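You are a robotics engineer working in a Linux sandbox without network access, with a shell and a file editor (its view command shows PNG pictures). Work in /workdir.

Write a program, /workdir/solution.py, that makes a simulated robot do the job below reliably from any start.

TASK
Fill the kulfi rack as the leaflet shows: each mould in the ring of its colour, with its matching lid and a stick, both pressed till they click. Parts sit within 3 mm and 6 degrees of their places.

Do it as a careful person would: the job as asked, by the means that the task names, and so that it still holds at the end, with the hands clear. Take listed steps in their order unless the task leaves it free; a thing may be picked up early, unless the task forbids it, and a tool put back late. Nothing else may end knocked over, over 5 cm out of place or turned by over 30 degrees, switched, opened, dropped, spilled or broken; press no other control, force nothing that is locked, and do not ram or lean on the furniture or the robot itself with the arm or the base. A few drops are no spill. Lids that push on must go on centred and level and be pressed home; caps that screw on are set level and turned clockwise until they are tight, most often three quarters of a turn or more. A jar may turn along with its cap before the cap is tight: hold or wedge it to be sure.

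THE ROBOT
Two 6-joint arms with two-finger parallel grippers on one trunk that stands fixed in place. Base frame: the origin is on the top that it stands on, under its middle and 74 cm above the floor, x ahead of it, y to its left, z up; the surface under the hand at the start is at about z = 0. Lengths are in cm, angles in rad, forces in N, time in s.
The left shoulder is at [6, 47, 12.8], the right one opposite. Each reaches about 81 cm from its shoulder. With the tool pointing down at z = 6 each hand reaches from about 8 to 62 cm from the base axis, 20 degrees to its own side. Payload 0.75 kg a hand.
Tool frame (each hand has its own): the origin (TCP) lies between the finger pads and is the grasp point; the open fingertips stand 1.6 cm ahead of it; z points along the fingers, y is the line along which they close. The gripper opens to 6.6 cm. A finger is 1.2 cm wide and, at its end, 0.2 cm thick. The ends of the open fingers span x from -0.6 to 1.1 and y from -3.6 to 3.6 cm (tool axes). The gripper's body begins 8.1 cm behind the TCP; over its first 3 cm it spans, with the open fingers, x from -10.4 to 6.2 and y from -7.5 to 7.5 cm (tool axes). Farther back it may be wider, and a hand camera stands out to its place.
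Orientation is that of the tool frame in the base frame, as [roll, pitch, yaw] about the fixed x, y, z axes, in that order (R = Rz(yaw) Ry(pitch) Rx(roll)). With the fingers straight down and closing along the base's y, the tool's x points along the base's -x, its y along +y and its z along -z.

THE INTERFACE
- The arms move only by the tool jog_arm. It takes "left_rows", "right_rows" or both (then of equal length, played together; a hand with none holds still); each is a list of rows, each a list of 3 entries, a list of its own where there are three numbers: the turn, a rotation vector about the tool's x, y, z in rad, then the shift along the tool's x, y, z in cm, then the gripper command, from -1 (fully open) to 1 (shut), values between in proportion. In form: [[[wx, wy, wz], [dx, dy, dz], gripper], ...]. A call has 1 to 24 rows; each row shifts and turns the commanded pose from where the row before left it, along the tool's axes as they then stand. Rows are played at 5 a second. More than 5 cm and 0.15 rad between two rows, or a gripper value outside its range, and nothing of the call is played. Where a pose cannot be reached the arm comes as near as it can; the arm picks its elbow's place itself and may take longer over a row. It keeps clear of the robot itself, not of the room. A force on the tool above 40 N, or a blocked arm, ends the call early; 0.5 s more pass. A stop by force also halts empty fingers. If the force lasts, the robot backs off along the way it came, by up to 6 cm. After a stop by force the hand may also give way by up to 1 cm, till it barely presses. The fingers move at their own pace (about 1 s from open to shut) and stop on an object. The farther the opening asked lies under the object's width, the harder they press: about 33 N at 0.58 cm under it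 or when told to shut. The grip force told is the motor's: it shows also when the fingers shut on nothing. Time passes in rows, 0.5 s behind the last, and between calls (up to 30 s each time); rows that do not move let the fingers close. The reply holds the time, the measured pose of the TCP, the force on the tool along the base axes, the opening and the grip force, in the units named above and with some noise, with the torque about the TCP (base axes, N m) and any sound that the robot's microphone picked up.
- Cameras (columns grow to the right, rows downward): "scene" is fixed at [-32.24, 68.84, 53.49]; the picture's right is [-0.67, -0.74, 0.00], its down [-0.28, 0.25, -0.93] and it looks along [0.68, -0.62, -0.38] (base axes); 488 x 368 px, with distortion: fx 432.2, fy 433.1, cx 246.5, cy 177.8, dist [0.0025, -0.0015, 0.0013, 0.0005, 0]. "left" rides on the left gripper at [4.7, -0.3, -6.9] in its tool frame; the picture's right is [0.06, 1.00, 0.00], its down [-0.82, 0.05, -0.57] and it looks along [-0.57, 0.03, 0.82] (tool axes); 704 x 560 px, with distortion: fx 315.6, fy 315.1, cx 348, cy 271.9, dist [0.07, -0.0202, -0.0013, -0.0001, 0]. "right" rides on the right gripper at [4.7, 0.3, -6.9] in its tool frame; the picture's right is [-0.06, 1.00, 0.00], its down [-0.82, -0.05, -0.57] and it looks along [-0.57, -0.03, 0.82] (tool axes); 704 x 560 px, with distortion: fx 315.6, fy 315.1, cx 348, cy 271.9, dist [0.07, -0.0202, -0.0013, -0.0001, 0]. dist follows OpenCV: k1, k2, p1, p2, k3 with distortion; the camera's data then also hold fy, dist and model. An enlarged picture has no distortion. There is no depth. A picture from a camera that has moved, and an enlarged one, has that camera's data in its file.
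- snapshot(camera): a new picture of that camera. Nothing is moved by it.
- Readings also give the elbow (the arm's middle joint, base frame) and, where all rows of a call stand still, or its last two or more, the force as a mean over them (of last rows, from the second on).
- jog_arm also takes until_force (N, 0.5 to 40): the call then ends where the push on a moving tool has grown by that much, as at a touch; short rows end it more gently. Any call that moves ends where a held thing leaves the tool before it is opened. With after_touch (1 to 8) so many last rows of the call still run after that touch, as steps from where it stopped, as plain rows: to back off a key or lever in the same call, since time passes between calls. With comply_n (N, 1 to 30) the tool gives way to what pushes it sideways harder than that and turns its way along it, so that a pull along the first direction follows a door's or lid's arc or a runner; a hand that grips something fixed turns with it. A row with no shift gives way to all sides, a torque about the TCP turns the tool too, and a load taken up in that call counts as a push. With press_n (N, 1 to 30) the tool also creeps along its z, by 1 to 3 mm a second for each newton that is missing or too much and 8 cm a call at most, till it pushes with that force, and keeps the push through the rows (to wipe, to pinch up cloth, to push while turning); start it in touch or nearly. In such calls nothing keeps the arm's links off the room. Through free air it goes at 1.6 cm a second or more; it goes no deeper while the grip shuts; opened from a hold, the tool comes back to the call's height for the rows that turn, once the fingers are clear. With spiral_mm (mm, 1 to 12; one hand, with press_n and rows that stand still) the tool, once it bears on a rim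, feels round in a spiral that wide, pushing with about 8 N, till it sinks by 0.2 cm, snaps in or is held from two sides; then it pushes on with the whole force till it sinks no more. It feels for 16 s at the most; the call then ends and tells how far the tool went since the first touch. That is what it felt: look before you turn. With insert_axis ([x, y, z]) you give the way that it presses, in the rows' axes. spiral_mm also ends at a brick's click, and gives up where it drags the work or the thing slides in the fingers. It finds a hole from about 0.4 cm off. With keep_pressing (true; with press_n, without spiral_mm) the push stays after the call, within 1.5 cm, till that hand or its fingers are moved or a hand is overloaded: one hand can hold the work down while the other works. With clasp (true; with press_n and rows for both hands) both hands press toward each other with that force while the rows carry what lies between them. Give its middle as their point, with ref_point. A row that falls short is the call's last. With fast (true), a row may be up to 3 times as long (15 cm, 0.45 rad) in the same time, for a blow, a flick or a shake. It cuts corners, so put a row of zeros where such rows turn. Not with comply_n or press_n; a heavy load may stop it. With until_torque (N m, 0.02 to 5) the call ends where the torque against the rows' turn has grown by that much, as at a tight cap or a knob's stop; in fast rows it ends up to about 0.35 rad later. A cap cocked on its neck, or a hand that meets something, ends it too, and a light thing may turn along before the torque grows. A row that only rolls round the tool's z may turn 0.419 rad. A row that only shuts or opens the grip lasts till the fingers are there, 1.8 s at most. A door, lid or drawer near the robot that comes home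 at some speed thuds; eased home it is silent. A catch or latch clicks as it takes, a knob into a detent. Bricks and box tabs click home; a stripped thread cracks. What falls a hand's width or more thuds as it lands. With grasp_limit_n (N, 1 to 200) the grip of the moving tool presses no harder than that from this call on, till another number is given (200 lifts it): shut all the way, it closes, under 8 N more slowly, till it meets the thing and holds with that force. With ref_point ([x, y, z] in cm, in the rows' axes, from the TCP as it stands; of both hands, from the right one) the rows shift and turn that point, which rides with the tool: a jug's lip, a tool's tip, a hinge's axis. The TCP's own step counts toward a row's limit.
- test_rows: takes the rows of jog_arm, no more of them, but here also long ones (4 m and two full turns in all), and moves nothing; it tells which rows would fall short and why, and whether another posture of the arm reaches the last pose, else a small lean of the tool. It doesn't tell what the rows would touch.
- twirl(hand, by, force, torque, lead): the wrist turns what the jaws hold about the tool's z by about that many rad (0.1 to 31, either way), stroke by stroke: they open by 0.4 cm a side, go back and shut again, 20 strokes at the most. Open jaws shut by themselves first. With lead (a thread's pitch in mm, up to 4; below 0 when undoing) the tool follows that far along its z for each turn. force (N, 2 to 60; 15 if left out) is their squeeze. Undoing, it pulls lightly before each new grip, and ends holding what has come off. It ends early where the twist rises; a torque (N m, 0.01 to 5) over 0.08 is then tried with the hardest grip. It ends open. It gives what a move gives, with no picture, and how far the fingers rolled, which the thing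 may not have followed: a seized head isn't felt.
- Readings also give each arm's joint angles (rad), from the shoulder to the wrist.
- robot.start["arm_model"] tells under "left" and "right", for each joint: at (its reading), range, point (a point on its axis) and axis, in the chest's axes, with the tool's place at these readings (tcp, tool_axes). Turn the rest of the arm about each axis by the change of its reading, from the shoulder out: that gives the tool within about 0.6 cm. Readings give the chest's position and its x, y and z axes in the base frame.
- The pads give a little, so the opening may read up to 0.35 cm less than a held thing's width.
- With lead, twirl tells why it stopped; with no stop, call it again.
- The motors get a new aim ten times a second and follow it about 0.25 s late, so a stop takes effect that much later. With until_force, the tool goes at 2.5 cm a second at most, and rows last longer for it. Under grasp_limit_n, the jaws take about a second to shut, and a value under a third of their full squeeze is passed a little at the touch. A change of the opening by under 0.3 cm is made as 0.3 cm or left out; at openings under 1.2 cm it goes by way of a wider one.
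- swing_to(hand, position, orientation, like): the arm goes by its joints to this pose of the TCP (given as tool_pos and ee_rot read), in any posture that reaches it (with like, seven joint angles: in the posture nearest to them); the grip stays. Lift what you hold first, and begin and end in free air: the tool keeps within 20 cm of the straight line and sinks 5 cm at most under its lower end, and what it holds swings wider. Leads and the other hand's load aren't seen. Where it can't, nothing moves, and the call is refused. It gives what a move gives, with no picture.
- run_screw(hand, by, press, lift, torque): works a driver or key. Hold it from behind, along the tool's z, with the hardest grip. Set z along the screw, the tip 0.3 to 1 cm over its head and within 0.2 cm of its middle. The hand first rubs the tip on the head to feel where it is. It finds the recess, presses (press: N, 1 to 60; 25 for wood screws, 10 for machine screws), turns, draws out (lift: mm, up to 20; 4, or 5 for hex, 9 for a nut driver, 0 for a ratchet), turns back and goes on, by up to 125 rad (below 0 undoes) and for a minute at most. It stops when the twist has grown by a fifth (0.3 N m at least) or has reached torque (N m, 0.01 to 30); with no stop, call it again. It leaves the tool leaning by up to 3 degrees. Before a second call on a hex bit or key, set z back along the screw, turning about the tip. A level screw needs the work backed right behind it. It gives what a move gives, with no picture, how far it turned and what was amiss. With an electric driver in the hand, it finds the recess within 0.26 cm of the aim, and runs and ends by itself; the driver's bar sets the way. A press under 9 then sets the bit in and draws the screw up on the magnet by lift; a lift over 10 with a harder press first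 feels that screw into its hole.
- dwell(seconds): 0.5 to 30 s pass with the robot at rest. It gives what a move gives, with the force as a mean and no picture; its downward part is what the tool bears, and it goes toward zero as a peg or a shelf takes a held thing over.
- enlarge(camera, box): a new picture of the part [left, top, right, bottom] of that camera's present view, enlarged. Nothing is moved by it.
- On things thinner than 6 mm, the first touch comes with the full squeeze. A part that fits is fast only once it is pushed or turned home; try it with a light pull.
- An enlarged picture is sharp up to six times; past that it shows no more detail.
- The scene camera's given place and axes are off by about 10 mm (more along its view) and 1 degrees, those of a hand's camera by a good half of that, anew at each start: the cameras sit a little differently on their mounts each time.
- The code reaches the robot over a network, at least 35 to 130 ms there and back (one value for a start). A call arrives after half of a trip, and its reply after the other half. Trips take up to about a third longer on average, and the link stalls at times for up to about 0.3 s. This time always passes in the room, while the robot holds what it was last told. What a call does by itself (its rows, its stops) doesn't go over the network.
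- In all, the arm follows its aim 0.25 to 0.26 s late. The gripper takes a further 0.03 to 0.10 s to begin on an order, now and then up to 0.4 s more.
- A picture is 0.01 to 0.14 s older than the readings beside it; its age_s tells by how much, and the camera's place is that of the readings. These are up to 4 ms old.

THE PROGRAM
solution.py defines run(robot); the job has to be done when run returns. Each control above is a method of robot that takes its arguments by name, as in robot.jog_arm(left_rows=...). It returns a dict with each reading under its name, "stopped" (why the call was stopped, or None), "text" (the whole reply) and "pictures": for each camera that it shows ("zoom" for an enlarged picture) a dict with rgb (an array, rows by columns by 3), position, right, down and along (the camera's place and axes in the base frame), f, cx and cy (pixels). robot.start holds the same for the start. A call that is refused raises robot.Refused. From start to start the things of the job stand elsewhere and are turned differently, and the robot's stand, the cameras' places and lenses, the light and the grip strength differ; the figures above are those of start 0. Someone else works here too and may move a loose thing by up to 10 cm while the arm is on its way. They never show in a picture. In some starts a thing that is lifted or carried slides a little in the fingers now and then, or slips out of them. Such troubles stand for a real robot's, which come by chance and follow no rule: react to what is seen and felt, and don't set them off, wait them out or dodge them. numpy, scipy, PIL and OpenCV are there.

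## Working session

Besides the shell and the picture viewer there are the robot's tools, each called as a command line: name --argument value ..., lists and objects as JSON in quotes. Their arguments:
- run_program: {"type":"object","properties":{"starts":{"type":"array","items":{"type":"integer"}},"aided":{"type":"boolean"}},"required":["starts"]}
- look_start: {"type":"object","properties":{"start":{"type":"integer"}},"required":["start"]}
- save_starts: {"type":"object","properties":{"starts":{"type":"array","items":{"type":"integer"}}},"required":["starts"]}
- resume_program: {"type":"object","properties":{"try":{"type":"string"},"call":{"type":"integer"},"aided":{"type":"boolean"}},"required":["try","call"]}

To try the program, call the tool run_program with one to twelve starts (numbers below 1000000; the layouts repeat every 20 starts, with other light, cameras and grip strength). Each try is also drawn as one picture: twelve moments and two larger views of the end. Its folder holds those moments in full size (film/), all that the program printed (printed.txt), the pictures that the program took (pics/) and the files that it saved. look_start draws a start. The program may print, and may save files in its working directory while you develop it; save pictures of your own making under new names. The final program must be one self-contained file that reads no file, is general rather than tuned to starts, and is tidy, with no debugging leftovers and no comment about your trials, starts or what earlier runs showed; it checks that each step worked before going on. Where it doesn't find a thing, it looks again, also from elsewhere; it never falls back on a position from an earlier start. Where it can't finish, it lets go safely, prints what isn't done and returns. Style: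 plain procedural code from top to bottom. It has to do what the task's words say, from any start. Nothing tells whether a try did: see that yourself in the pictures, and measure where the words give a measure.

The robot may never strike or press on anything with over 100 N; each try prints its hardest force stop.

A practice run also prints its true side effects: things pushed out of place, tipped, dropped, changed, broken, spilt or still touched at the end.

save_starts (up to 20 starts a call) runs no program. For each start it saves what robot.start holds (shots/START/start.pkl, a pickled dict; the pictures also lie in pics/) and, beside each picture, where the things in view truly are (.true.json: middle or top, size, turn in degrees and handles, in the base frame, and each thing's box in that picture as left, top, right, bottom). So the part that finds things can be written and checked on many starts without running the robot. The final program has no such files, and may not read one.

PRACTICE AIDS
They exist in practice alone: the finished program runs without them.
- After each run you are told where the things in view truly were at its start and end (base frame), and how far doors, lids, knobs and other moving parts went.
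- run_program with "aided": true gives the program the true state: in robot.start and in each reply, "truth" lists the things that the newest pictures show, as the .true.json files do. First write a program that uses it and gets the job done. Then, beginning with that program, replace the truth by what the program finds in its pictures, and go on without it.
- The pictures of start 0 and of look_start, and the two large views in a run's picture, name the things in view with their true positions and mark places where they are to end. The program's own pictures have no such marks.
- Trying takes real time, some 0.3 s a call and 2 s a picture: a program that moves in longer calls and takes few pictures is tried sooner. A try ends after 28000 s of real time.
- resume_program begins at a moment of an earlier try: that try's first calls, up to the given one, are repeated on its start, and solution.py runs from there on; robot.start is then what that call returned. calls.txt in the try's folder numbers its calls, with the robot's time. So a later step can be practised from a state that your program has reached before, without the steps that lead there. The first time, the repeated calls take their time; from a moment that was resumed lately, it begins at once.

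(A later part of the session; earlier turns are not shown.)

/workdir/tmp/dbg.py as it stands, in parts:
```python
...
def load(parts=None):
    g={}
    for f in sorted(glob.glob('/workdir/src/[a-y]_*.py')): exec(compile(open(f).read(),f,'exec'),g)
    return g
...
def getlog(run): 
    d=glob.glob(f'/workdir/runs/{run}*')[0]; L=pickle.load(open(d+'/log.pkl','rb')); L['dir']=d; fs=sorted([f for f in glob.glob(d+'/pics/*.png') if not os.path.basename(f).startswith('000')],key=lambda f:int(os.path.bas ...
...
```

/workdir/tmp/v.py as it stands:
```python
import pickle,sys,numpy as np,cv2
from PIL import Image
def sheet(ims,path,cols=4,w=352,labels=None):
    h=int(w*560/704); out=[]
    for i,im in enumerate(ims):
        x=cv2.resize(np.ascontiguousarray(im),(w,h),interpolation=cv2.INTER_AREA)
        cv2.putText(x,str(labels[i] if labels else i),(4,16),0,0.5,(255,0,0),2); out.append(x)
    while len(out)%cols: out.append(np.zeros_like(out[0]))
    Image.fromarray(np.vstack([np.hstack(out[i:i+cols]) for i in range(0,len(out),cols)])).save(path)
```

```bash
cd /workdir; python3 tmp/n.py 020_start108 1 110 green | cut -c1-260 | head -120
```

```text
1 swing_to
2 swing_to
3 l 9 [24.17 42.06 24.83] [ 4. -0.  3.] 6.6   ['travel', 'go_to']
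4 r 10 [27.24 -4.02 25.17] [ -6. -11.  -8.] 6.6   ['travel', 'go_to']
5 dwell
6 snap ['look_from', 'find_rack'] finger[27.22 -3.93 24.11][-1. -0.]:0.92 rack_c[40.79  5.01  4.32][5. 1.]:0.83
      T []
7 r 4 [ 40.3  -10.18  21.18] [-6. -7. -2.] 6.6   ['travel', 'go_to']
8 dwell
9 snap ['look_from', 'calibrate'] rack_c[41.29  6.1   5.74][ 5. -1.]:0.86
      T []
10 r 5 [26.86 -1.01 21.31] [ -5. -11.  -6.] 6.6   ['travel', 'go_to']
11 dwell
12 snap ['look_from', 'calibrate'] rack_c[41.1   4.92  4.29][4. 1.]:0.85
      T []
13 r 4 [ 28.9  -12.76  20.57] [5. 8. 3.] 6.6   ['travel', 'go_to']
14 dwell
15 snap ['look_from', 'calibrate'] rack_c[41.57  5.22  4.51][ 5. -0.]:0.68
      T []
16 r 9 [ 21.16 -17.95  21.58] [4. 6. 2.] 6.6   ['travel', 'go_to']
17 dwell
18 snap ['look_from', 'survey'] lid_co[ 33.67 -13.59   0.72][-1.  1.]:0.79
      T []
19 r 1 [ 21.12 -17.95  21.57] [3. 6. 1.] 6.6   ['travel', 'go_to']
20 dwell
21 snap ['look_from', 'survey'] stick_[ 38.87 -27.14   4.73][-1.  1.]:0.81
      T []
22 r 7 [ 24.3  -41.95  24.85] [4. 2. 2.] 6.6   ['travel', 'go_to']
23 l 8 [34.75 14.46 24.87] [-6.  7. -5.] 6.6   ['travel', 'go_to']
24 dwell
25 snap ['look_from', 'find_rack'] finger[34.63 14.24 25.4 ][-1.  1.]:0.93 rack_c[42.24  6.62  5.78][-2. -0.]:0.89
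      T []
26 l 3 [31.41  6.81 21.25] [-5.  9. -5.] 6.6   ['travel', 'go_to']
27 dwell
28 snap ['look_from', 'calibrate'] rack_c[42.    6.46  6.  ][-2. -0.]:0.84
      T []
29 l 5 [43.45 17.34 21.2 ] [-9.  7. -4.] 6.6   ['travel', 'go_to']
30 dwell
31 snap ['look_from', 'calibrate'] rack_c[42.11  6.72  5.43][-2. -1.]:0.90
      T []
32 l 4 [31.74 18.55 20.78] [ 6. -7.  3.] 6.6   ['travel', 'go_to']
33 dwell
34 snap ['look_from', 'calibrate'] rack_c[42.1   6.59  5.9 ][-2. -0.]:0.91
      T []
35 l 7 [20.93 33.77 27.01] [ 3. -4.  4.] 6.6   ['travel', 'go_to']
36 dwell
37 snap ['look_from', 'survey'] mould_[28.68 41.36 10.09][ 1. -0.]:0.81
      T []
38 l 6 [40.89 30.69 23.29] [-5.  2. -2.] 6.6   ['travel', 'go_to']
39 l 4 [39.33 31.28 14.28] [1. 1. 3.] 6.6   ['step_to', 'take']
40 snap ['take', 'put_in'] mould_[41.07 30.04 10.19][ 1. -1.]:0.84 mould_[41.07 30.04 10.19][ 1. -1.]:0.84
      T []
41 l 4 [41.06 30.1  11.78] [-6.  3. -0.] 6.6   ['step_to', 'settle']
42 snap ['take', 'put_in'] mould_[41.12 29.96 10.26][ 1. -1.]:0.83 mould_[41.12 29.96 10.26][ 1. -1.]:0.83
      T []
43 l 2 [41.16 29.9  10.55] [ 0. -0.  3.] 6.6   ['step_to', 'settle']
44 snap ['take', 'put_in'] mould_[41.1  29.93 10.18][ 1. -1.]:0.83 mould_[41.1  29.93 10.18][ 1. -1.]:0.84
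      T []
45 l 1 [41.04 29.8  10.14] [-5.  1. -1.] 6.6   ['step_to', 'settle']
46 l 1 [41.21 29.82 10.22] [ 7. -5. -1.] 6.6   ['step_to', 'settle']
47 l 1 [41.16 29.99 10.31] [ 7. -3. -2.] 6.6   ['step_to', 'settle']
48 l 2 [41.11 30.02 10.35] [ 5. -2. -0.] 4.36   ['set_fingers', 'take']
49 l 5 [41.21 30.03 15.65] [ 0. -0. -7.] 4.36   ['step_to', 'lift']
50 l 3 [40.95 30.14 22.44] [ 0.  0. -5.] 4.36   ['travel', 'lift']
51 l 10 [39.44  2.06 23.27] [-7.  8. -6.] 4.36   ['travel', 'set_in']
52 snap ['look_past_load', 'line_up'] mould_[39.43  2.09 23.23][ 1. -2.]:0.70 rack_c[41.38  6.26  5.89][ 0. -0.]:0.44
      T [('grm', [39.7, 2.6, 18.2], 2)]
53 l 5 [42.05 -2.3  23.23] [-8. 11. -6.] 4.36   ['step_to', 'settle'] station mould green 0 [-0.07 -0.29 -0.09]
54 snap ['look_past_load', 'line_up'] mould_[41.99 -2.22 23.2 ][0. 0.]:0.73 rack_c[41.44  6.26  5.77][0. 0.]:0.00
      T [('grm', [42.4, -1.9, 18.2], 0)]
55 l 1 [42.14 -2.38 23.53] [-8. 11. -6.] 4.36   ['step_to', 'lift']
56 l 5 [34.61 14.39 24.74] [ 5. -6.  2.] 4.36   ['travel', 'go_to']
57 dwell
58 snap ['look_from', 'find_rack'] rack_c[41.49  6.37  5.82][-0.  0.]:0.37
      T [('grm', [34.6, 14.9, 19.5], 3)]
59 l 5 [39.46  1.98 23.62] [-7.  9. -6.] 4.36   ['travel', 'set_in']
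60 snap ['look_past_load', 'line_up'] mould_[39.46  2.02 23.6 ][ 1. -2.]:0.68 rack_c[41.47  6.27  5.8 ][0. 0.]:0.39
      T [('grm', [39.7, 2.5, 18.6], 2)]
61 l 5 [41.93 -2.08 23.08] [-8. 11. -6.] 4.36   ['step_to', 'settle'] station mould green 0 [-0.24 -0.07 -0.27]
62 snap ['look_past_load', 'line_up'] mould_[41.87 -2.05 23.02][-0.  0.]:0.67 rack_c[41.47  6.27  5.8 ][0. 0.]:0.00
      T [('grm', [42.3, -1.7, 18.0], 0)]
63 l 1 [41.96 -2.21 23.45] [-7. 10. -6.] 4.36   ['step_to', 'lift']
64 l 5 [34.42 14.23 24.65] [ 5. -7.  1.] 4.36   ['travel', 'go_to']
65 dwell
66 snap ['look_from', 'find_rack'] rack_c[41.52  6.37  5.83][0. 0.]:0.37
      T [('grm', [34.4, 14.8, 19.4], 3)]
67 l 5 [39.31  2.09 23.54] [-6.  9. -5.] 4.36   ['travel', 'set_in']
68 snap ['look_past_load', 'line_up'] mould_[39.26  2.11 23.47][ 1. -2.]:0.72 rack_c[41.44  6.21  5.74][0. 0.]:0.45
      T [('grm', [39.5, 2.6, 18.5], 2)]
69 l 5 [42.2  -2.21 23.17] [-8. 11. -7.] 4.36   ['step_to', 'settle'] station mould green 0 [ 0.03 -0.14 -0.11]
70 snap ['look_past_load', 'line_up'] mould_[42.16 -2.14 23.09][ 0. -0.]:0.71 rack_c[41.44  6.21  5.74][0. 0.]:0.00
      T [('grm', [42.5, -1.8, 18.1], 1)]
71 l 1 [42.26 -2.26 23.43] [-8. 11. -6.] 4.36   ['step_to', 'lift']
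72 l 5 [34.34 14.03 24.48] [ 4. -6.  2.] 4.36   ['travel', 'go_to']
73 dwell
74 snap ['look_from', 'find_rack'] rack_c[41.52  6.35  5.83][0. 0.]:0.37
      T [('grm', [34.3, 14.6, 19.2], 2)]
75 l 5 [39.34  2.01 23.67] [-6.  9. -6.] 4.36   ['travel', 'set_in']
76 snap ['look_past_load', 'line_up'] mould_[39.33  2.03 23.64][ 1. -1.]:0.69 rack_c[41.49  6.21  5.83][-0.  0.]:0.40
      T [('grm', [39.6, 2.5, 18.6], 2)]
77 l 5 [42.26 -2.22 23.21] [-8. 11. -6.] 4.36   ['step_to', 'settle'] station mould green 0 [ 0.07 -0.15 -0.16]
78 snap ['look_past_load', 'line_up'] mould_[42.2  -2.16 23.17][-0. -0.]:0.70 rack_c[41.49  6.21  5.83][-0.  0.]:0.00
      T [('grm', [42.6, -1.8, 18.2], 1)]
79 l 1 [42.35 -2.35 23.48] [-9. 12. -7.] 4.36   ['step_to', 'lift']
80 l 5 [34.55 14.19 24.81] [ 5. -7.  2.] 4.36   ['travel', 'go_to']
81 dwell
82 snap ['look_from', 'find_rack'] rack_c[41.51  6.35  5.82][0. 0.]:0.38
      T [('grm', [34.5, 14.8, 19.6], 2)]
83 l 5 [39.4   2.14 23.59] [-7.  8. -5.] 4.36   ['travel', 'set_in']
84 snap ['look_past_load', 'line_up'] mould_[39.4   2.15 23.56][ 1. -1.]:0.69 rack_c[41.47  6.23  5.8 ][0. 0.]:0.41
      T [('grm', [39.7, 2.6, 18.5], 2)]
85 l 6 [42.35 -2.24 23.36] [-8. 11. -7.] 4.36   ['step_to', 'settle'] station mould green 0 [ 0.14 -0.21 -0.  ]
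86 snap ['look_past_load', 'line_up'] mould_[42.3  -2.16 23.31][0. 0.]:0.70 rack_c[41.47  6.23  5.8 ][0. 0.]:0.00
      T [('grm', [42.7, -1.9, 18.3], 1)]
87 l 1 [42.36 -2.25 23.38] [-9. 11. -6.] 4.36   ['step_to', 'lift']
88 l 5 [34.42 14.23 24.74] [ 5. -6.  3.] 4.36   ['travel', 'go_to']
89 dwell
90 snap ['look_from', 'find_rack'] rack_c[41.5   6.38  5.83][0. 0.]:0.36
      T [('grm', [34.4, 14.8, 19.5], 2)]
91 l 6 [41.16 29.88 23.19] [ 6. -4.  1.] 4.36   ['travel', 'put_down']
```

```bash
cd /workdir; cat tmp/s.py; python3 tmp/s.py 020_start108 52 60 2 q
```

```text
import sys; sys.path.insert(0,'/workdir/tmp')
from dbg import *
S=load(); L=getlog(sys.argv[1]); a,b=int(sys.argv[2]),int(sys.argv[3]); ids=[i for i in L['views'] if a<=i<=b]
cols=int(sys.argv[4]) if len(sys.argv)>4 else 4
show(S,L,ids,cols=cols,w=1800//cols if cols>2 else 704,verbose=len(sys.argv)<=5)
```

View /workdir/tmp/a.png

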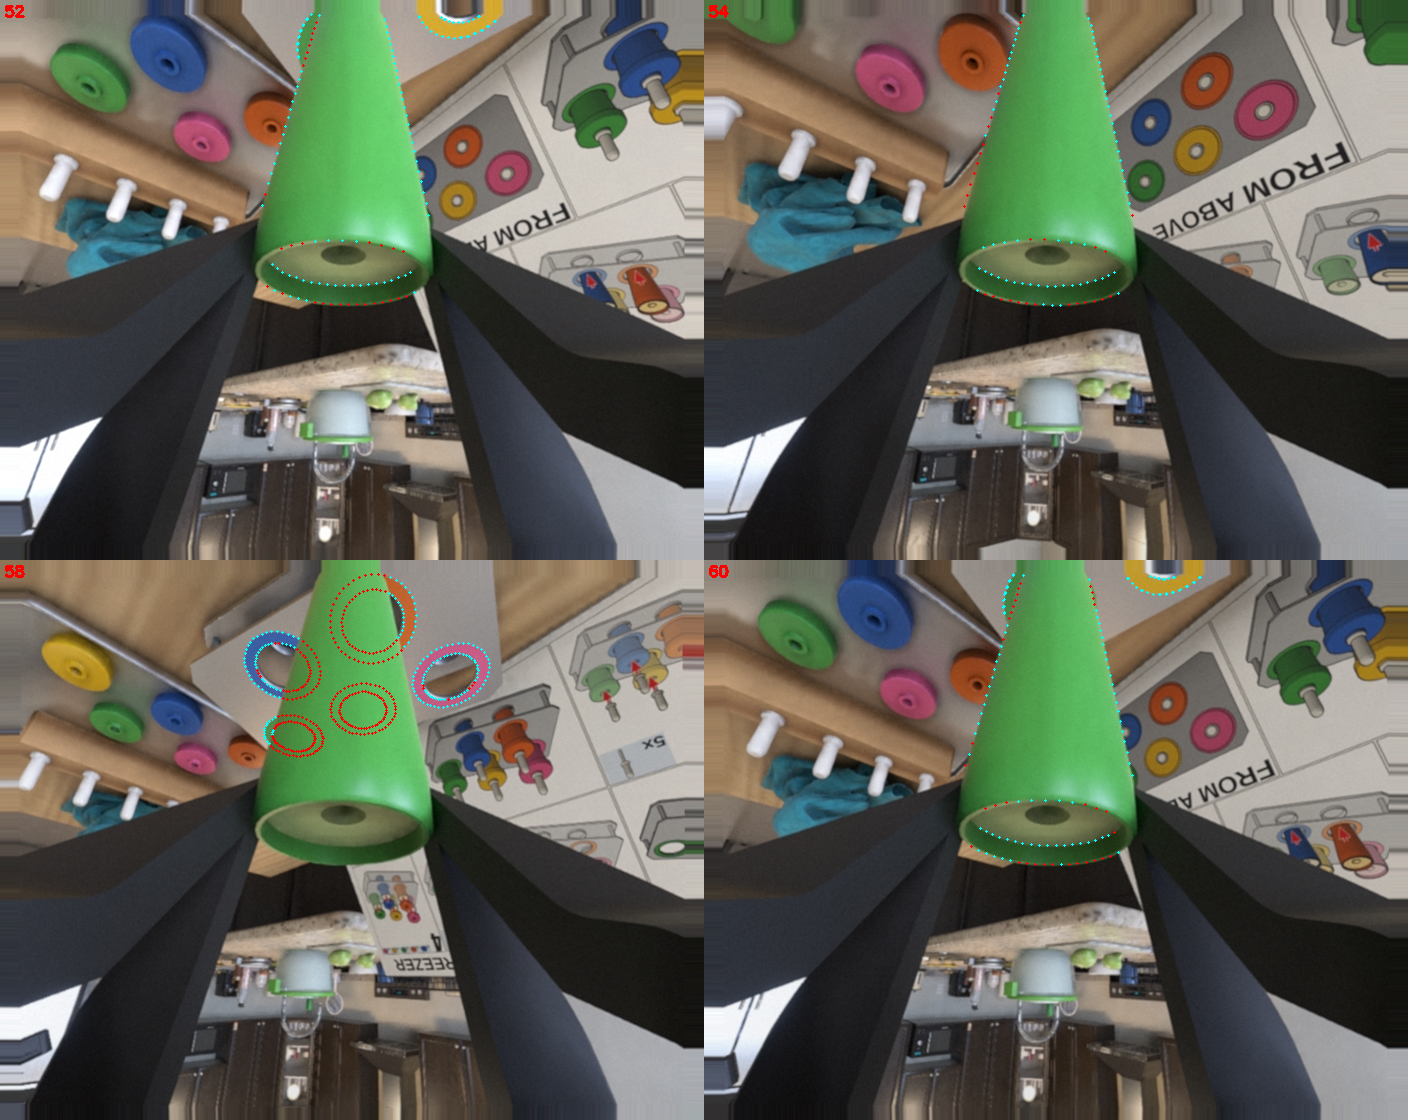

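```bash
cd /workdir; cat tmp/k.py; python3 tmp/n.py 020_start102 560 632 stick | cut -c1-300 | head -120
```

```text
import sys; sys.path.insert(0,'/workdir/tmp')
from dbg import *
S=load()
# estimate vs truth of stick tip relative to lid at last station
for run in sys.argv[1:]:
    L=getlog(run); R={n:r for n,_,_,r,_ in L['calls']}; out=[]
    for x in L['notes']:
        if x[1]=='station' and x[2]=='stick' and x[4]==2:
            i=max(k for k in L['views'] if k<=x[0]); fs=[f for f in L['fits'] if f['id']==i]
            st=max([f for f in fs if f['what'].startswith('whole')],key=lambda f:f['support']); li=[f for f in fs if f['what'].startswith('cover')][-1]; rk=[f for f in fs if f['what'].startswith('filled')][-1]
            T=R[i]['truth']; T=T['things'] if isinstance(T,dict) else T
            ts=[t for t in T if 'stick' in t['name'] and t['centre'][2]>14]; tl=[t for t in T if 'lid' in t['name'] and x[3] in t['name']]
            if not ts or not tl: continue
            est=st['pose'][0]-st['pose'][1][:,2]*0.1-li['pose'][0]-li['pose'][1][:,2]*0.8; tr=np.array(ts[0]['centre'])-tl[0]['centre']
            w=st['tool'][0][:2]-[6,-47]; w/=np.linalg.norm(w); e=est-tr
            last=[y for y in L['notes'] if y[1]=='lower' and y[2]=='stick' and y[3]==x[3]][-1]
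            out.append(f"{'*' if last[4]>0.5 else ''}{x[3][:2]}{i} e={e[:2]@w*10:.0f},{(w[0]*e[1]-w[1]*e[0])*10:.0f},{e[2]*10:.0f} tilt{np.degrees(S['lean_of'](st['pose'][1])):.0f}/{ts[0]['tilt']} s{st['support']:.2f},{li['support']:.2f},{rk['support']:.2f}")
    print(run[-3:],' | '.join(out))
560 r 1 [35.17  6.28 16.62] [ 7. 13.  2.] 1.1   ['step_to', 'lower'] lower stick any 2.8 [ 0.06 -0.14 -0.15]
561 r 2 [35.17  6.36 15.84] [ 7. 11.  3.] 1.1   ['step_to', 'lower'] lower stick any 1.8 [ 0.06 -0.04  0.07]
562 r 3 [35.01  6.26 14.49] [-2. -4. -0.] 1.1   ['step_to', 'lower'] lower stick any 0.9 [-0.1  -0.17 -0.38]
563 r 1 [34.97  6.27 14.16] [-3. -8.  1.] 1.1   ['step_to', 'lower'] lower stick any 0.4 [-0.15 -0.17 -0.21]
564 r 2 [34.97  6.27 14.16] [-4. -6. -0.] 2.99   ['set_fingers', 'let_go']
565 r 5 [33.98  4.64 18.43] [ 3.  8. -0.] 2.99   ['step_to', 'withdraw']
566 snap ['put_in', 'hand_over'] covere[35.12  6.51  9.6 ][1. 0.]:0.56 stick_[35.22  6.59 11.28][ 1. -1.]:0.79 stick_[35.2   6.57 11.32][ 0. -1.]:0.80
      T [('kus', [28.5, 17.9, 11.4], 0), ('kus', [35.2, 6.6, 11.4], 0)]
567 r 1 [33.84  4.47 20.32] [ -5. -10.  -4.] 2.99   ['travel', 'rise']
568 r 12 [ 23.93 -41.84  25.05] [4. 1. 3.] 2.99   ['travel', 'go_to']
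569 l 10 [35.42  6.43 23.71] [-7. 10. -6.] 3.56   ['travel', 'go_to']
570 l 3 [35.49  6.06 17.71] [  9. -12.   3.] 3.56   ['step_to', 'take']
571 snap ['take', 'put_in'] stick_[35.25  6.6  11.15][-1.  1.]:0.88 stick_[35.25  6.6  11.15][-1.  1.]:0.88
      T [('kus', [28.5, 17.9, 11.4], 0), ('kus', [35.2, 6.6, 11.4], 0)]
572 l 3 [35.34  6.35 15.53] [  8. -12.   2.] 3.56   ['step_to', 'settle']
573 snap ['take', 'put_in'] stick_[35.27  6.61 11.17][-0.  0.]:0.78 stick_[35.28  6.6  11.14][-0.  0.]:0.81
      T [('kus', [28.5, 17.9, 11.4], 0), ('kus', [35.2, 6.6, 11.4], 0)]
574 l 3 [35.49  6.41 14.21] [-1.  1.  1.] 3.56   ['step_to', 'settle']
575 l 1 [35.49  6.43 14.01] [-6.  8. -2.] 3.56   ['step_to', 'settle']
576 l 1 [35.48  6.22 13.84] [ 2. -2.  4.] 3.56   ['step_to', 'settle']
577 snap ['take', 'put_in'] stick_[35.23  6.6  11.27][-0. -0.]:0.82 stick_[35.23  6.6  11.27][-0. -0.]:0.82
      T [('kus', [28.5, 17.9, 11.4], 0), ('kus', [35.2, 6.6, 11.4], 0)]
578 l 1 [35.4   6.31 14.02] [-5.  9. -2.] 3.56   ['step_to', 'settle']
579 l 2 [35.4   6.31 14.06] [-6.  9.  0.] 1.1   ['set_fingers', 'take']
580 l 4 [35.41  6.31 19.45] [-7. 10. -4.] 1.1   ['step_to', 'lift']
581 l 2 [35.52  6.24 23.89] [-7. 11. -6.] 1.1   ['travel', 'lift']
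582 l 3 [41.79 10.39 24.02] [-8.  8. -6.] 1.1   ['travel', 'set_in']
583 snap ['look_past_load', 'line_up'] whole_[41.72 10.41 20.25][ 1. -2.]:0.67 rack_c[33.39 11.41  5.41][ 0. -0.]:0.75 covere[41.68 10.6   9.47][ 1. -0.]:0.88
      T [('kus', [28.5, 17.9, 11.4], 0), ('kus', [41.6, 10.6, 21.3], 1)]
584 l 5 [39.68 12.63 20.61] [ 10. -10.   4.] 1.1   ['step_to', 'settle'] station stick green 0 [ 0.01 -0.15 -0.2 ]
585 snap ['look_past_load', 'line_up'] whole_[39.66 12.47 16.45][ 1. -1.]:0.68 rack_c[33.48 11.32  5.38][ 0. -0.]:0.68 covere[41.77 10.53  9.51][ 0. -0.]:0.67
      T [('kus', [28.5, 17.9, 11.4], 0), ('kus', [39.4, 12.9, 17.9], 1)]
586 l 4 [41.75 10.88 20.71] [-9.  9. -5.] 1.1   ['step_to', 'settle']
587 l 1 [41.83 10.6  20.75] [-10.  10.  -5.] 1.1   ['step_to', 'settle'] station stick green 1 [ 0.04 -0.09  0.06]
588 snap ['look_past_load', 'line_up'] whole_[41.87 10.37 16.62][ 1. -0.]:0.68 rack_c[33.46 11.39  5.48][ 0. -0.]:0.78 covere[41.72 10.58  9.56][ 0. -0.]:0.88
      T [('kus', [28.5, 17.9, 11.4], 0), ('kus', [41.6, 10.8, 18.1], 1)]
589 l 1 [41.89 10.6  20.26] [ 12. -12.   4.] 1.1   ['step_to', 'settle']
590 l 1 [41.82 10.68 20.47] [ 8. -9.  2.] 1.1   ['step_to', 'settle'] station stick green 2 [ 0.12 -0.07 -0.08]
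591 l 1 [41.67 10.85 20.16] [ 11. -12.   5.] 1.1   ['step_to', 'lower'] lower stick any 4.8 [-0.04  0.11  0.11]
592 l 1 [41.7  10.69 19.78] [10. -9.  3.] 1.1   ['step_to', 'lower'] lower stick any 4.3 [ 0.   -0.07  0.23]
593 l 1 [41.76 10.66 18.76] [ 12. -12.   4.] 1.1   ['step_to', 'lower'] lower stick any 3.7 [ 0.05 -0.08 -0.19]
594 l 1 [41.64 10.79 18.41] [  9. -10.   6.] 1.1   ['step_to', 'lower'] lower stick any 2.8 [-0.02 -0.    0.37]
595 l 3 [41.68 10.79 18.39] [ 5. -4. 18.] 1.1   ['step_to', 'lower'] lower stick any 1.8 [ 0.08 -0.07  1.35] RESULT set in stick green seat True held True False
596 l 5 [41.65 10.93 23.03] [-10.  10.  -7.] 1.1   ['step_to', 'lift']
597 l 1 [41.69 10.76 25.19] [-10.   9.  -7.] 1.1   ['travel', 'lift']
598 l 1 [42.12 10.34 23.95] [-6.  7. -3.] 1.1   ['travel', 'set_in']
599 snap ['look_past_load', 'line_up'] whole_[42.12 10.18 19.47][ 3. -3.]:0.69 rack_c[33.39 11.42  5.41][ 0. -0.]:0.75 covere[41.66 10.6   9.49][ 0. -0.]:0.86
      T [('kus', [28.5, 17.9, 11.4], 0), ('kus', [41.9, 10.6, 21.3], 3)]
600 l 5 [39.45 13.15 21.16] [ 8. -9.  4.] 1.1   ['step_to', 'settle'] station stick green 0 [ 0.03  0.08 -0.37]
601 snap ['look_past_load', 'line_up'] whole_[39.64 12.73 16.51][ 1. -1.]:0.73 rack_c[33.5  11.34  5.37][ 0. -1.]:0.67 covere[41.78 10.54  9.5 ][ 0. -1.]:0.67
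      T [('kus', [28.5, 17.9, 11.4], 0), ('kus', [39.2, 13.3, 18.4], 1)]
602 l 4 [41.51 11.02 21.35] [-9.  8. -6.] 1.1   ['step_to', 'settle']
603 l 1 [41.48 10.75 21.37] [-9.  8. -6.] 1.1   ['step_to', 'settle']
604 l 1 [41.62 10.8  21.12] [ 10. -11.   4.] 1.1   ['step_to', 'settle']
605 l 1 [41.6  10.88 21.24] [ 10. -10.   4.] 1.1   ['step_to', 'settle'] station stick green 1 [ 0.05 -0.07 -0.09]
606 snap ['look_past_load', 'line_up'] whole_[41.85 10.42 16.55][ 0. -0.]:0.75 rack_c[33.49 11.41  5.44][ 0. -0.]:0.79 covere[41.75 10.57  9.51][ 0. -0.]:0.89
      T [('kus', [28.5, 17.9, 11.4], 0), ('kus', [41.4, 11.0, 18.6], 1)]
607 l 1 [41.51 10.94 21.02] [ 11. -12.   4.] 1.1   ['step_to', 'settle'] station stick green 2 [ 0.01 -0.05 -0.07]
608 l 1 [41.56 10.91 20.61] [ 11. -11.   4.] 1.1   ['step_to', 'lower'] lower stick any 4.8 [ 0.05 -0.08  0.02]
609 l 1 [41.52 11.14 20.04] [ 10. -10.   4.] 1.1   ['step_to', 'lower'] lower stick any 4.3 [ 0.02  0.18 -0.05]
610 l 1 [41.41 10.86 19.39] [ 10. -10.   4.] 1.1   ['step_to', 'lower'] lower stick any 3.7 [-0.07 -0.1  -0.1 ]
611 l 1 [41.48 11.02 18.56] [ 11. -11.   2.] 1.1   ['step_to', 'lower'] lower stick any 2.8 [ 0.    0.03 -0.03]
612 l 2 [41.43 11.09 18.44] [ 6. -7. 10.] 1.1   ['step_to', 'lower'] lower stick any 1.8 [0.   0.01 0.86]
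613 l 2 [41.66 10.85 18.37] [ 4. -3. 19.] 1.1   ['step_to', 'lower'] lower stick any 0.9 [ 0.3  -0.27  1.7 ] RESULT set in stick green seat True held True False
614 l 5 [41.47 10.88 23.08] [-8.  9. -7.] 1.1   ['step_to', 'lift']
615 l 1 [41.65 10.75 25.74] [-10.  10.  -7.] 1.1   ['travel', 'lift']
616 l 1 [41.99 10.37 23.95] [-8.  8. -4.] 1.1   ['travel', 'set_in']
617 snap ['look_past_load', 'line_up'] whole_[41.92 10.31 19.59][ 6. -7.]:0.75 rack_c[33.41 11.42  5.45][ 0. -0.]:0.76 covere[41.69 10.57  9.51][ 1. -0.]:0.90
      T [('kus', [28.5, 17.9, 11.4], 0), ('kus', [41.7, 10.7, 21.4], 7)]
618 l 5 [39.29 13.15 21.31] [ 9. -9.  2.] 1.1   ['step_to', 'settle'] station stick green 0 [ 0.01 -0.02 -0.16]
619 snap ['look_past_load', 'line_up'] whole_[39.6  12.69 16.94][ 1. -1.]:0.75 rack_c[33.54 11.38  5.36][-0. -1.]:0.70 covere[41.81 10.57  9.54][ 0. -1.]:0.79
      T [('kus', [28.5, 17.9, 11.4], 0), ('kus', [39.1, 13.3, 18.6], 1)]
620 l 4 [41.47 11.19 21.22] [-8.  7. -4.] 1.1   ['step_to', 'settle']
621 l 1 [41.58 10.94 21.03] [-8.  8. -4.] 1.1   ['step_to', 'settle'] station stick green 1 [ 0.09 -0.08 -0.03]
622 snap ['look_past_load', 'line_up'] whole_[41.95 10.44 16.69][ 0. -1.]:0.76 rack_c[33.57 11.47  5.44][ 0. -1.]:0.76 covere[41.82 10.57  9.53][ 0. -1.]:0.92
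      T [('kus', [28.5, 17.9, 11.4], 0), ('kus', [41.5, 11.0, 18.3], 2)]
623 l 1 [41.62 10.88 20.73] [ 1. -1.  2.] 1.1   ['step_to', 'settle']
624 l 1 [41.51 10.86 20.36] [ 6. -7.  3.] 1.1   ['step_to', 'settle']
625 l 1 [41.61 10.87 20.67] [ 9. -8.  2.] 1.1   ['step_to', 'settle']
626 l 1 [41.56 10.96 20.62] [ 8. -8.  1.] 1.1   ['step_to', 'settle'] station stick green 2 [ 0.07 -0.05 -0.13]
627 l 2 [41.62 10.85 20.42] [-8.  8. -5.] 1.1   ['step_to', 'lower'] lower stick any 4.8 [-0.06  0.03  0.17]
628 l 2 [41.72 10.78 19.72] [ 0. -2.  4.] 1.1   ['step_to', 'lower'] lower stick any 4.3 [ 0.04 -0.06 -0.03]
629 l 1 [41.78 10.88 19.13] [ 0. -1.  3.] 1.1   ['step_to', 'lower'] lower stick any 3.7 [ 0.1   0.07 -0.02]
630 l 1 [41.83 10.68 18.42] [ 5. -5. 13.] 1.1   ['step_to', 'lower'] lower stick any 2.8 [ 0.18 -0.14  0.17] RESULT set in stick green seat True held True False
631 l 4 [41.69 10.66 23.48] [-8.  8. -6.] 1.1   ['step_to', 'lift']
632 l 1 [41.79 10.69 25.44] [-10.   9.  -7.] 1.1   ['travel', 'lift']
```

```bash
cd /workdir; cat tmp/crop.py; python3 - <<'E'
import sys; sys.path.insert(0,'tmp')
from dbg import *
S=load(); L=getlog('020_start102')
for i in (583,585,588):
    for f in L['fits']:
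        if f['id']==i and f['what'].startswith('whole'):
            h=S['hold_of'](f['tool'],f['pose']); h0=S['hold_of'](f['tool'],f['start']); print(i,h0[0],h0[1][:,2],'->',h[0],h[1][:,2],round(f['support'],2),f['reaches'])
E
python3 tmp/crop.py whole 130 020_start102:583,585,588,599
```

```text
import sys; sys.path.insert(0,'/workdir/tmp')
from dbg import *
S=load(); ims=[]; labs=[]
what=sys.argv[1]; half=int(sys.argv[2])
for a in sys.argv[3:]:
    run,ids=a.split(':'); L=getlog(run)
    for i in map(int,ids.split(',')):
        fs=[f for f in L['fits'] if f['id']==i and f['what'].startswith(what)]; f=max(fs,key=lambda f:f['support']); v=getview(S,L,f); im=img(v)
        cs=S[f['what']](v,f['pose'],f['colour']); U=S["project"](v,np.vstack([c[0] for c in (cs[2:] if what=="whole" else cs)])); u=np.clip((U.min(0)+U.max(0))/2,[half,half*.8],[704-half,560-half*.8]).astype(int)
        k=3; im=cv2.resize(im,None,fx=k,fy=k,interpolation=cv2.INTER_CUBIC)
        for P,n,c in cs:
            if len(P):
                U=S['project'](v,P); d,ok=S['find_edges'](v,c,U,n,2.5,2.0); vis=S['visible'](v,U)
                for p,o,dd,vv in zip(U,ok,d,vis):
                    if vv: cv2.circle(im,(int(p[0]*k+1),int(p[1]*k+1)),2,(0,255,255) if o and abs(dd)<1 else (255,0,0),-1)
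        h2=int(half*.8); ims.append(im[(u[1]-h2)*k:(u[1]+h2)*k,(u[0]-half)*k:(u[0]+half)*k]); labs.append(f"{run[4:]} {i} {f['support']:.2f}")
sheet(ims,'/workdir/tmp/a.png',cols=min(4,len(ims)),w=470,labels=labs)
583 [0.33 0.03 2.69] [-0. -0. -1.] -> [0.35 0.01 2.71] [-0. -0. -1.] 0.6 (5, 3, 2.5)
583 [0.33 0.03 2.69] [-0.05 -0.   -1.  ] -> [0.41 0.01 2.53] [-0. -0. -1.] 0.57 (6, 3, 2.5)
583 [0.33 0.03 2.69] [ 0.05 -0.   -1.  ] -> [0.35 0.01 2.74] [-0. -0. -1.] 0.59 (6, 3, 2.5)
583 [0.33 0.03 2.69] [-0.1  -0.   -0.99] -> [0.36 0.01 2.73] [-0.08 -0.01 -1.  ] 0.43 (6, 3, 2.5)
583 [0.33 0.03 2.69] [ 0.1 -0.  -1. ] -> [0.35 0.   2.68] [ 0.07 -0.   -1.  ] 0.58 (6, 3, 2.5)
583 [0.33 0.03 2.69] [-0.16 -0.   -0.99] -> [0.39 0.01 2.73] [-0.16 -0.02 -0.99] 0.45 (6, 3, 2.5)
583 [0.33 0.03 2.69] [ 0.16 -0.   -0.99] -> [ 0.29 -0.01  2.82] [ 0.14  0.01 -0.99] 0.45 (6, 3, 2.5)
583 [0.33 0.03 2.69] [-0. -0. -1.] -> [0.35 0.01 2.71] [-0. -0. -1.] 0.59 (24, 12, 6, 3, 2.5)
583 [0.33 0.03 3.09] [-0. -0. -1.] -> [0.35 0.01 2.71] [-0. -0. -1.] 0.61 (24, 12, 6, 3, 2.5)
583 [0.34 0.03 2.29] [-0. -0. -1.] -> [0.37 0.01 2.68] [-0. -0. -1.] 0.58 (24, 12, 6, 3, 2.5)
583 [0.33 0.03 2.69] [-0.15 -0.   -0.99] -> [0.49 0.03 2.19] [-0.01 -0.   -1.  ] 0.47 (24, 12, 6, 3, 2.5)
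583 [0.33 0.03 2.69] [ 0.15 -0.   -0.99] -> [0.36 0.01 2.69] [ 0. -0. -1.] 0.63 (24, 12, 6, 3, 2.5)
583 [0.32 0.03 3.59] [-0. -0. -1.] -> [ 0.02 -0.03  3.65] [-0.01 -0.01 -1.  ] 0.67 (24, 12, 6, 3, 2.5)
585 [ 0.02 -0.03  3.65] [-0.01 -0.01 -1.  ] -> [-0.07 -0.05  3.9 ] [-0.02 -0.01 -1.  ] 0.66 (5, 3, 2.5)
585 [ 0.02 -0.03  3.65] [-0.06 -0.01 -1.  ] -> [-0.12 -0.06  4.03] [-0.02 -0.01 -1.  ] 0.68 (6, 3, 2.5)
585 [ 0.02 -0.03  3.65] [ 0.04 -0.01 -1.  ] -> [-0.07 -0.06  3.91] [-0.01 -0.02 -1.  ] 0.66 (6, 3, 2.5)
585 [ 0.02 -0.03  3.65] [-0.11 -0.01 -0.99] -> [ 0.21 -0.02  3.17] [-0.1  -0.02 -1.  ] 0.45 (6, 3, 2.5)
585 [ 0.02 -0.03  3.65] [ 0.09 -0.01 -1.  ] -> [ 0.04 -0.06  3.87] [ 0.07 -0.01 -1.  ] 0.48 (6, 3, 2.5)
585 [ 0.02 -0.03  3.65] [-0.17 -0.01 -0.98] -> [ 0.12 -0.03  3.53] [-0.18 -0.03 -0.98] 0.31 (6, 3, 2.5)
585 [ 0.02 -0.03  3.65] [ 0.14 -0.01 -0.99] -> [ 0.03 -0.06  3.61] [ 0.12 -0.   -0.99] 0.45 (6, 3, 2.5)
588 [-0.07 -0.05  3.9 ] [-0.02 -0.01 -1.  ] -> [-0.11 -0.05  4.01] [-0.02 -0.01 -1.  ] 0.66 (5, 3, 2.5)
588 [-0.07 -0.05  3.9 ] [-0.07 -0.01 -1.  ] -> [-0.13 -0.05  4.06] [-0.02 -0.01 -1.  ] 0.68 (6, 3, 2.5)
588 [-0.07 -0.05  3.9 ] [ 0.03 -0.01 -1.  ] -> [-0.11 -0.06  4.02] [-0.02 -0.01 -1.  ] 0.68 (6, 3, 2.5)
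588 [-0.07 -0.05  3.9 ] [-0.12 -0.01 -0.99] -> [-0.19 -0.08  4.29] [-0.09 -0.03 -1.  ] 0.45 (6, 3, 2.5)
588 [-0.07 -0.05  3.9 ] [ 0.08 -0.01 -1.  ] -> [-0.08 -0.08  4.09] [ 0.05 -0.01 -1.  ] 0.51 (6, 3, 2.5)
588 [-0.07 -0.05  3.9 ] [-0.18 -0.01 -0.98] -> [ 0.08 -0.02  3.63] [-0.18 -0.05 -0.98] 0.56 (6, 3, 2.5)
588 [-0.07 -0.05  3.9 ] [ 0.14 -0.01 -0.99] -> [-0.02 -0.07  3.76] [ 0.11 -0.01 -0.99] 0.41 (6, 3, 2.5)
```

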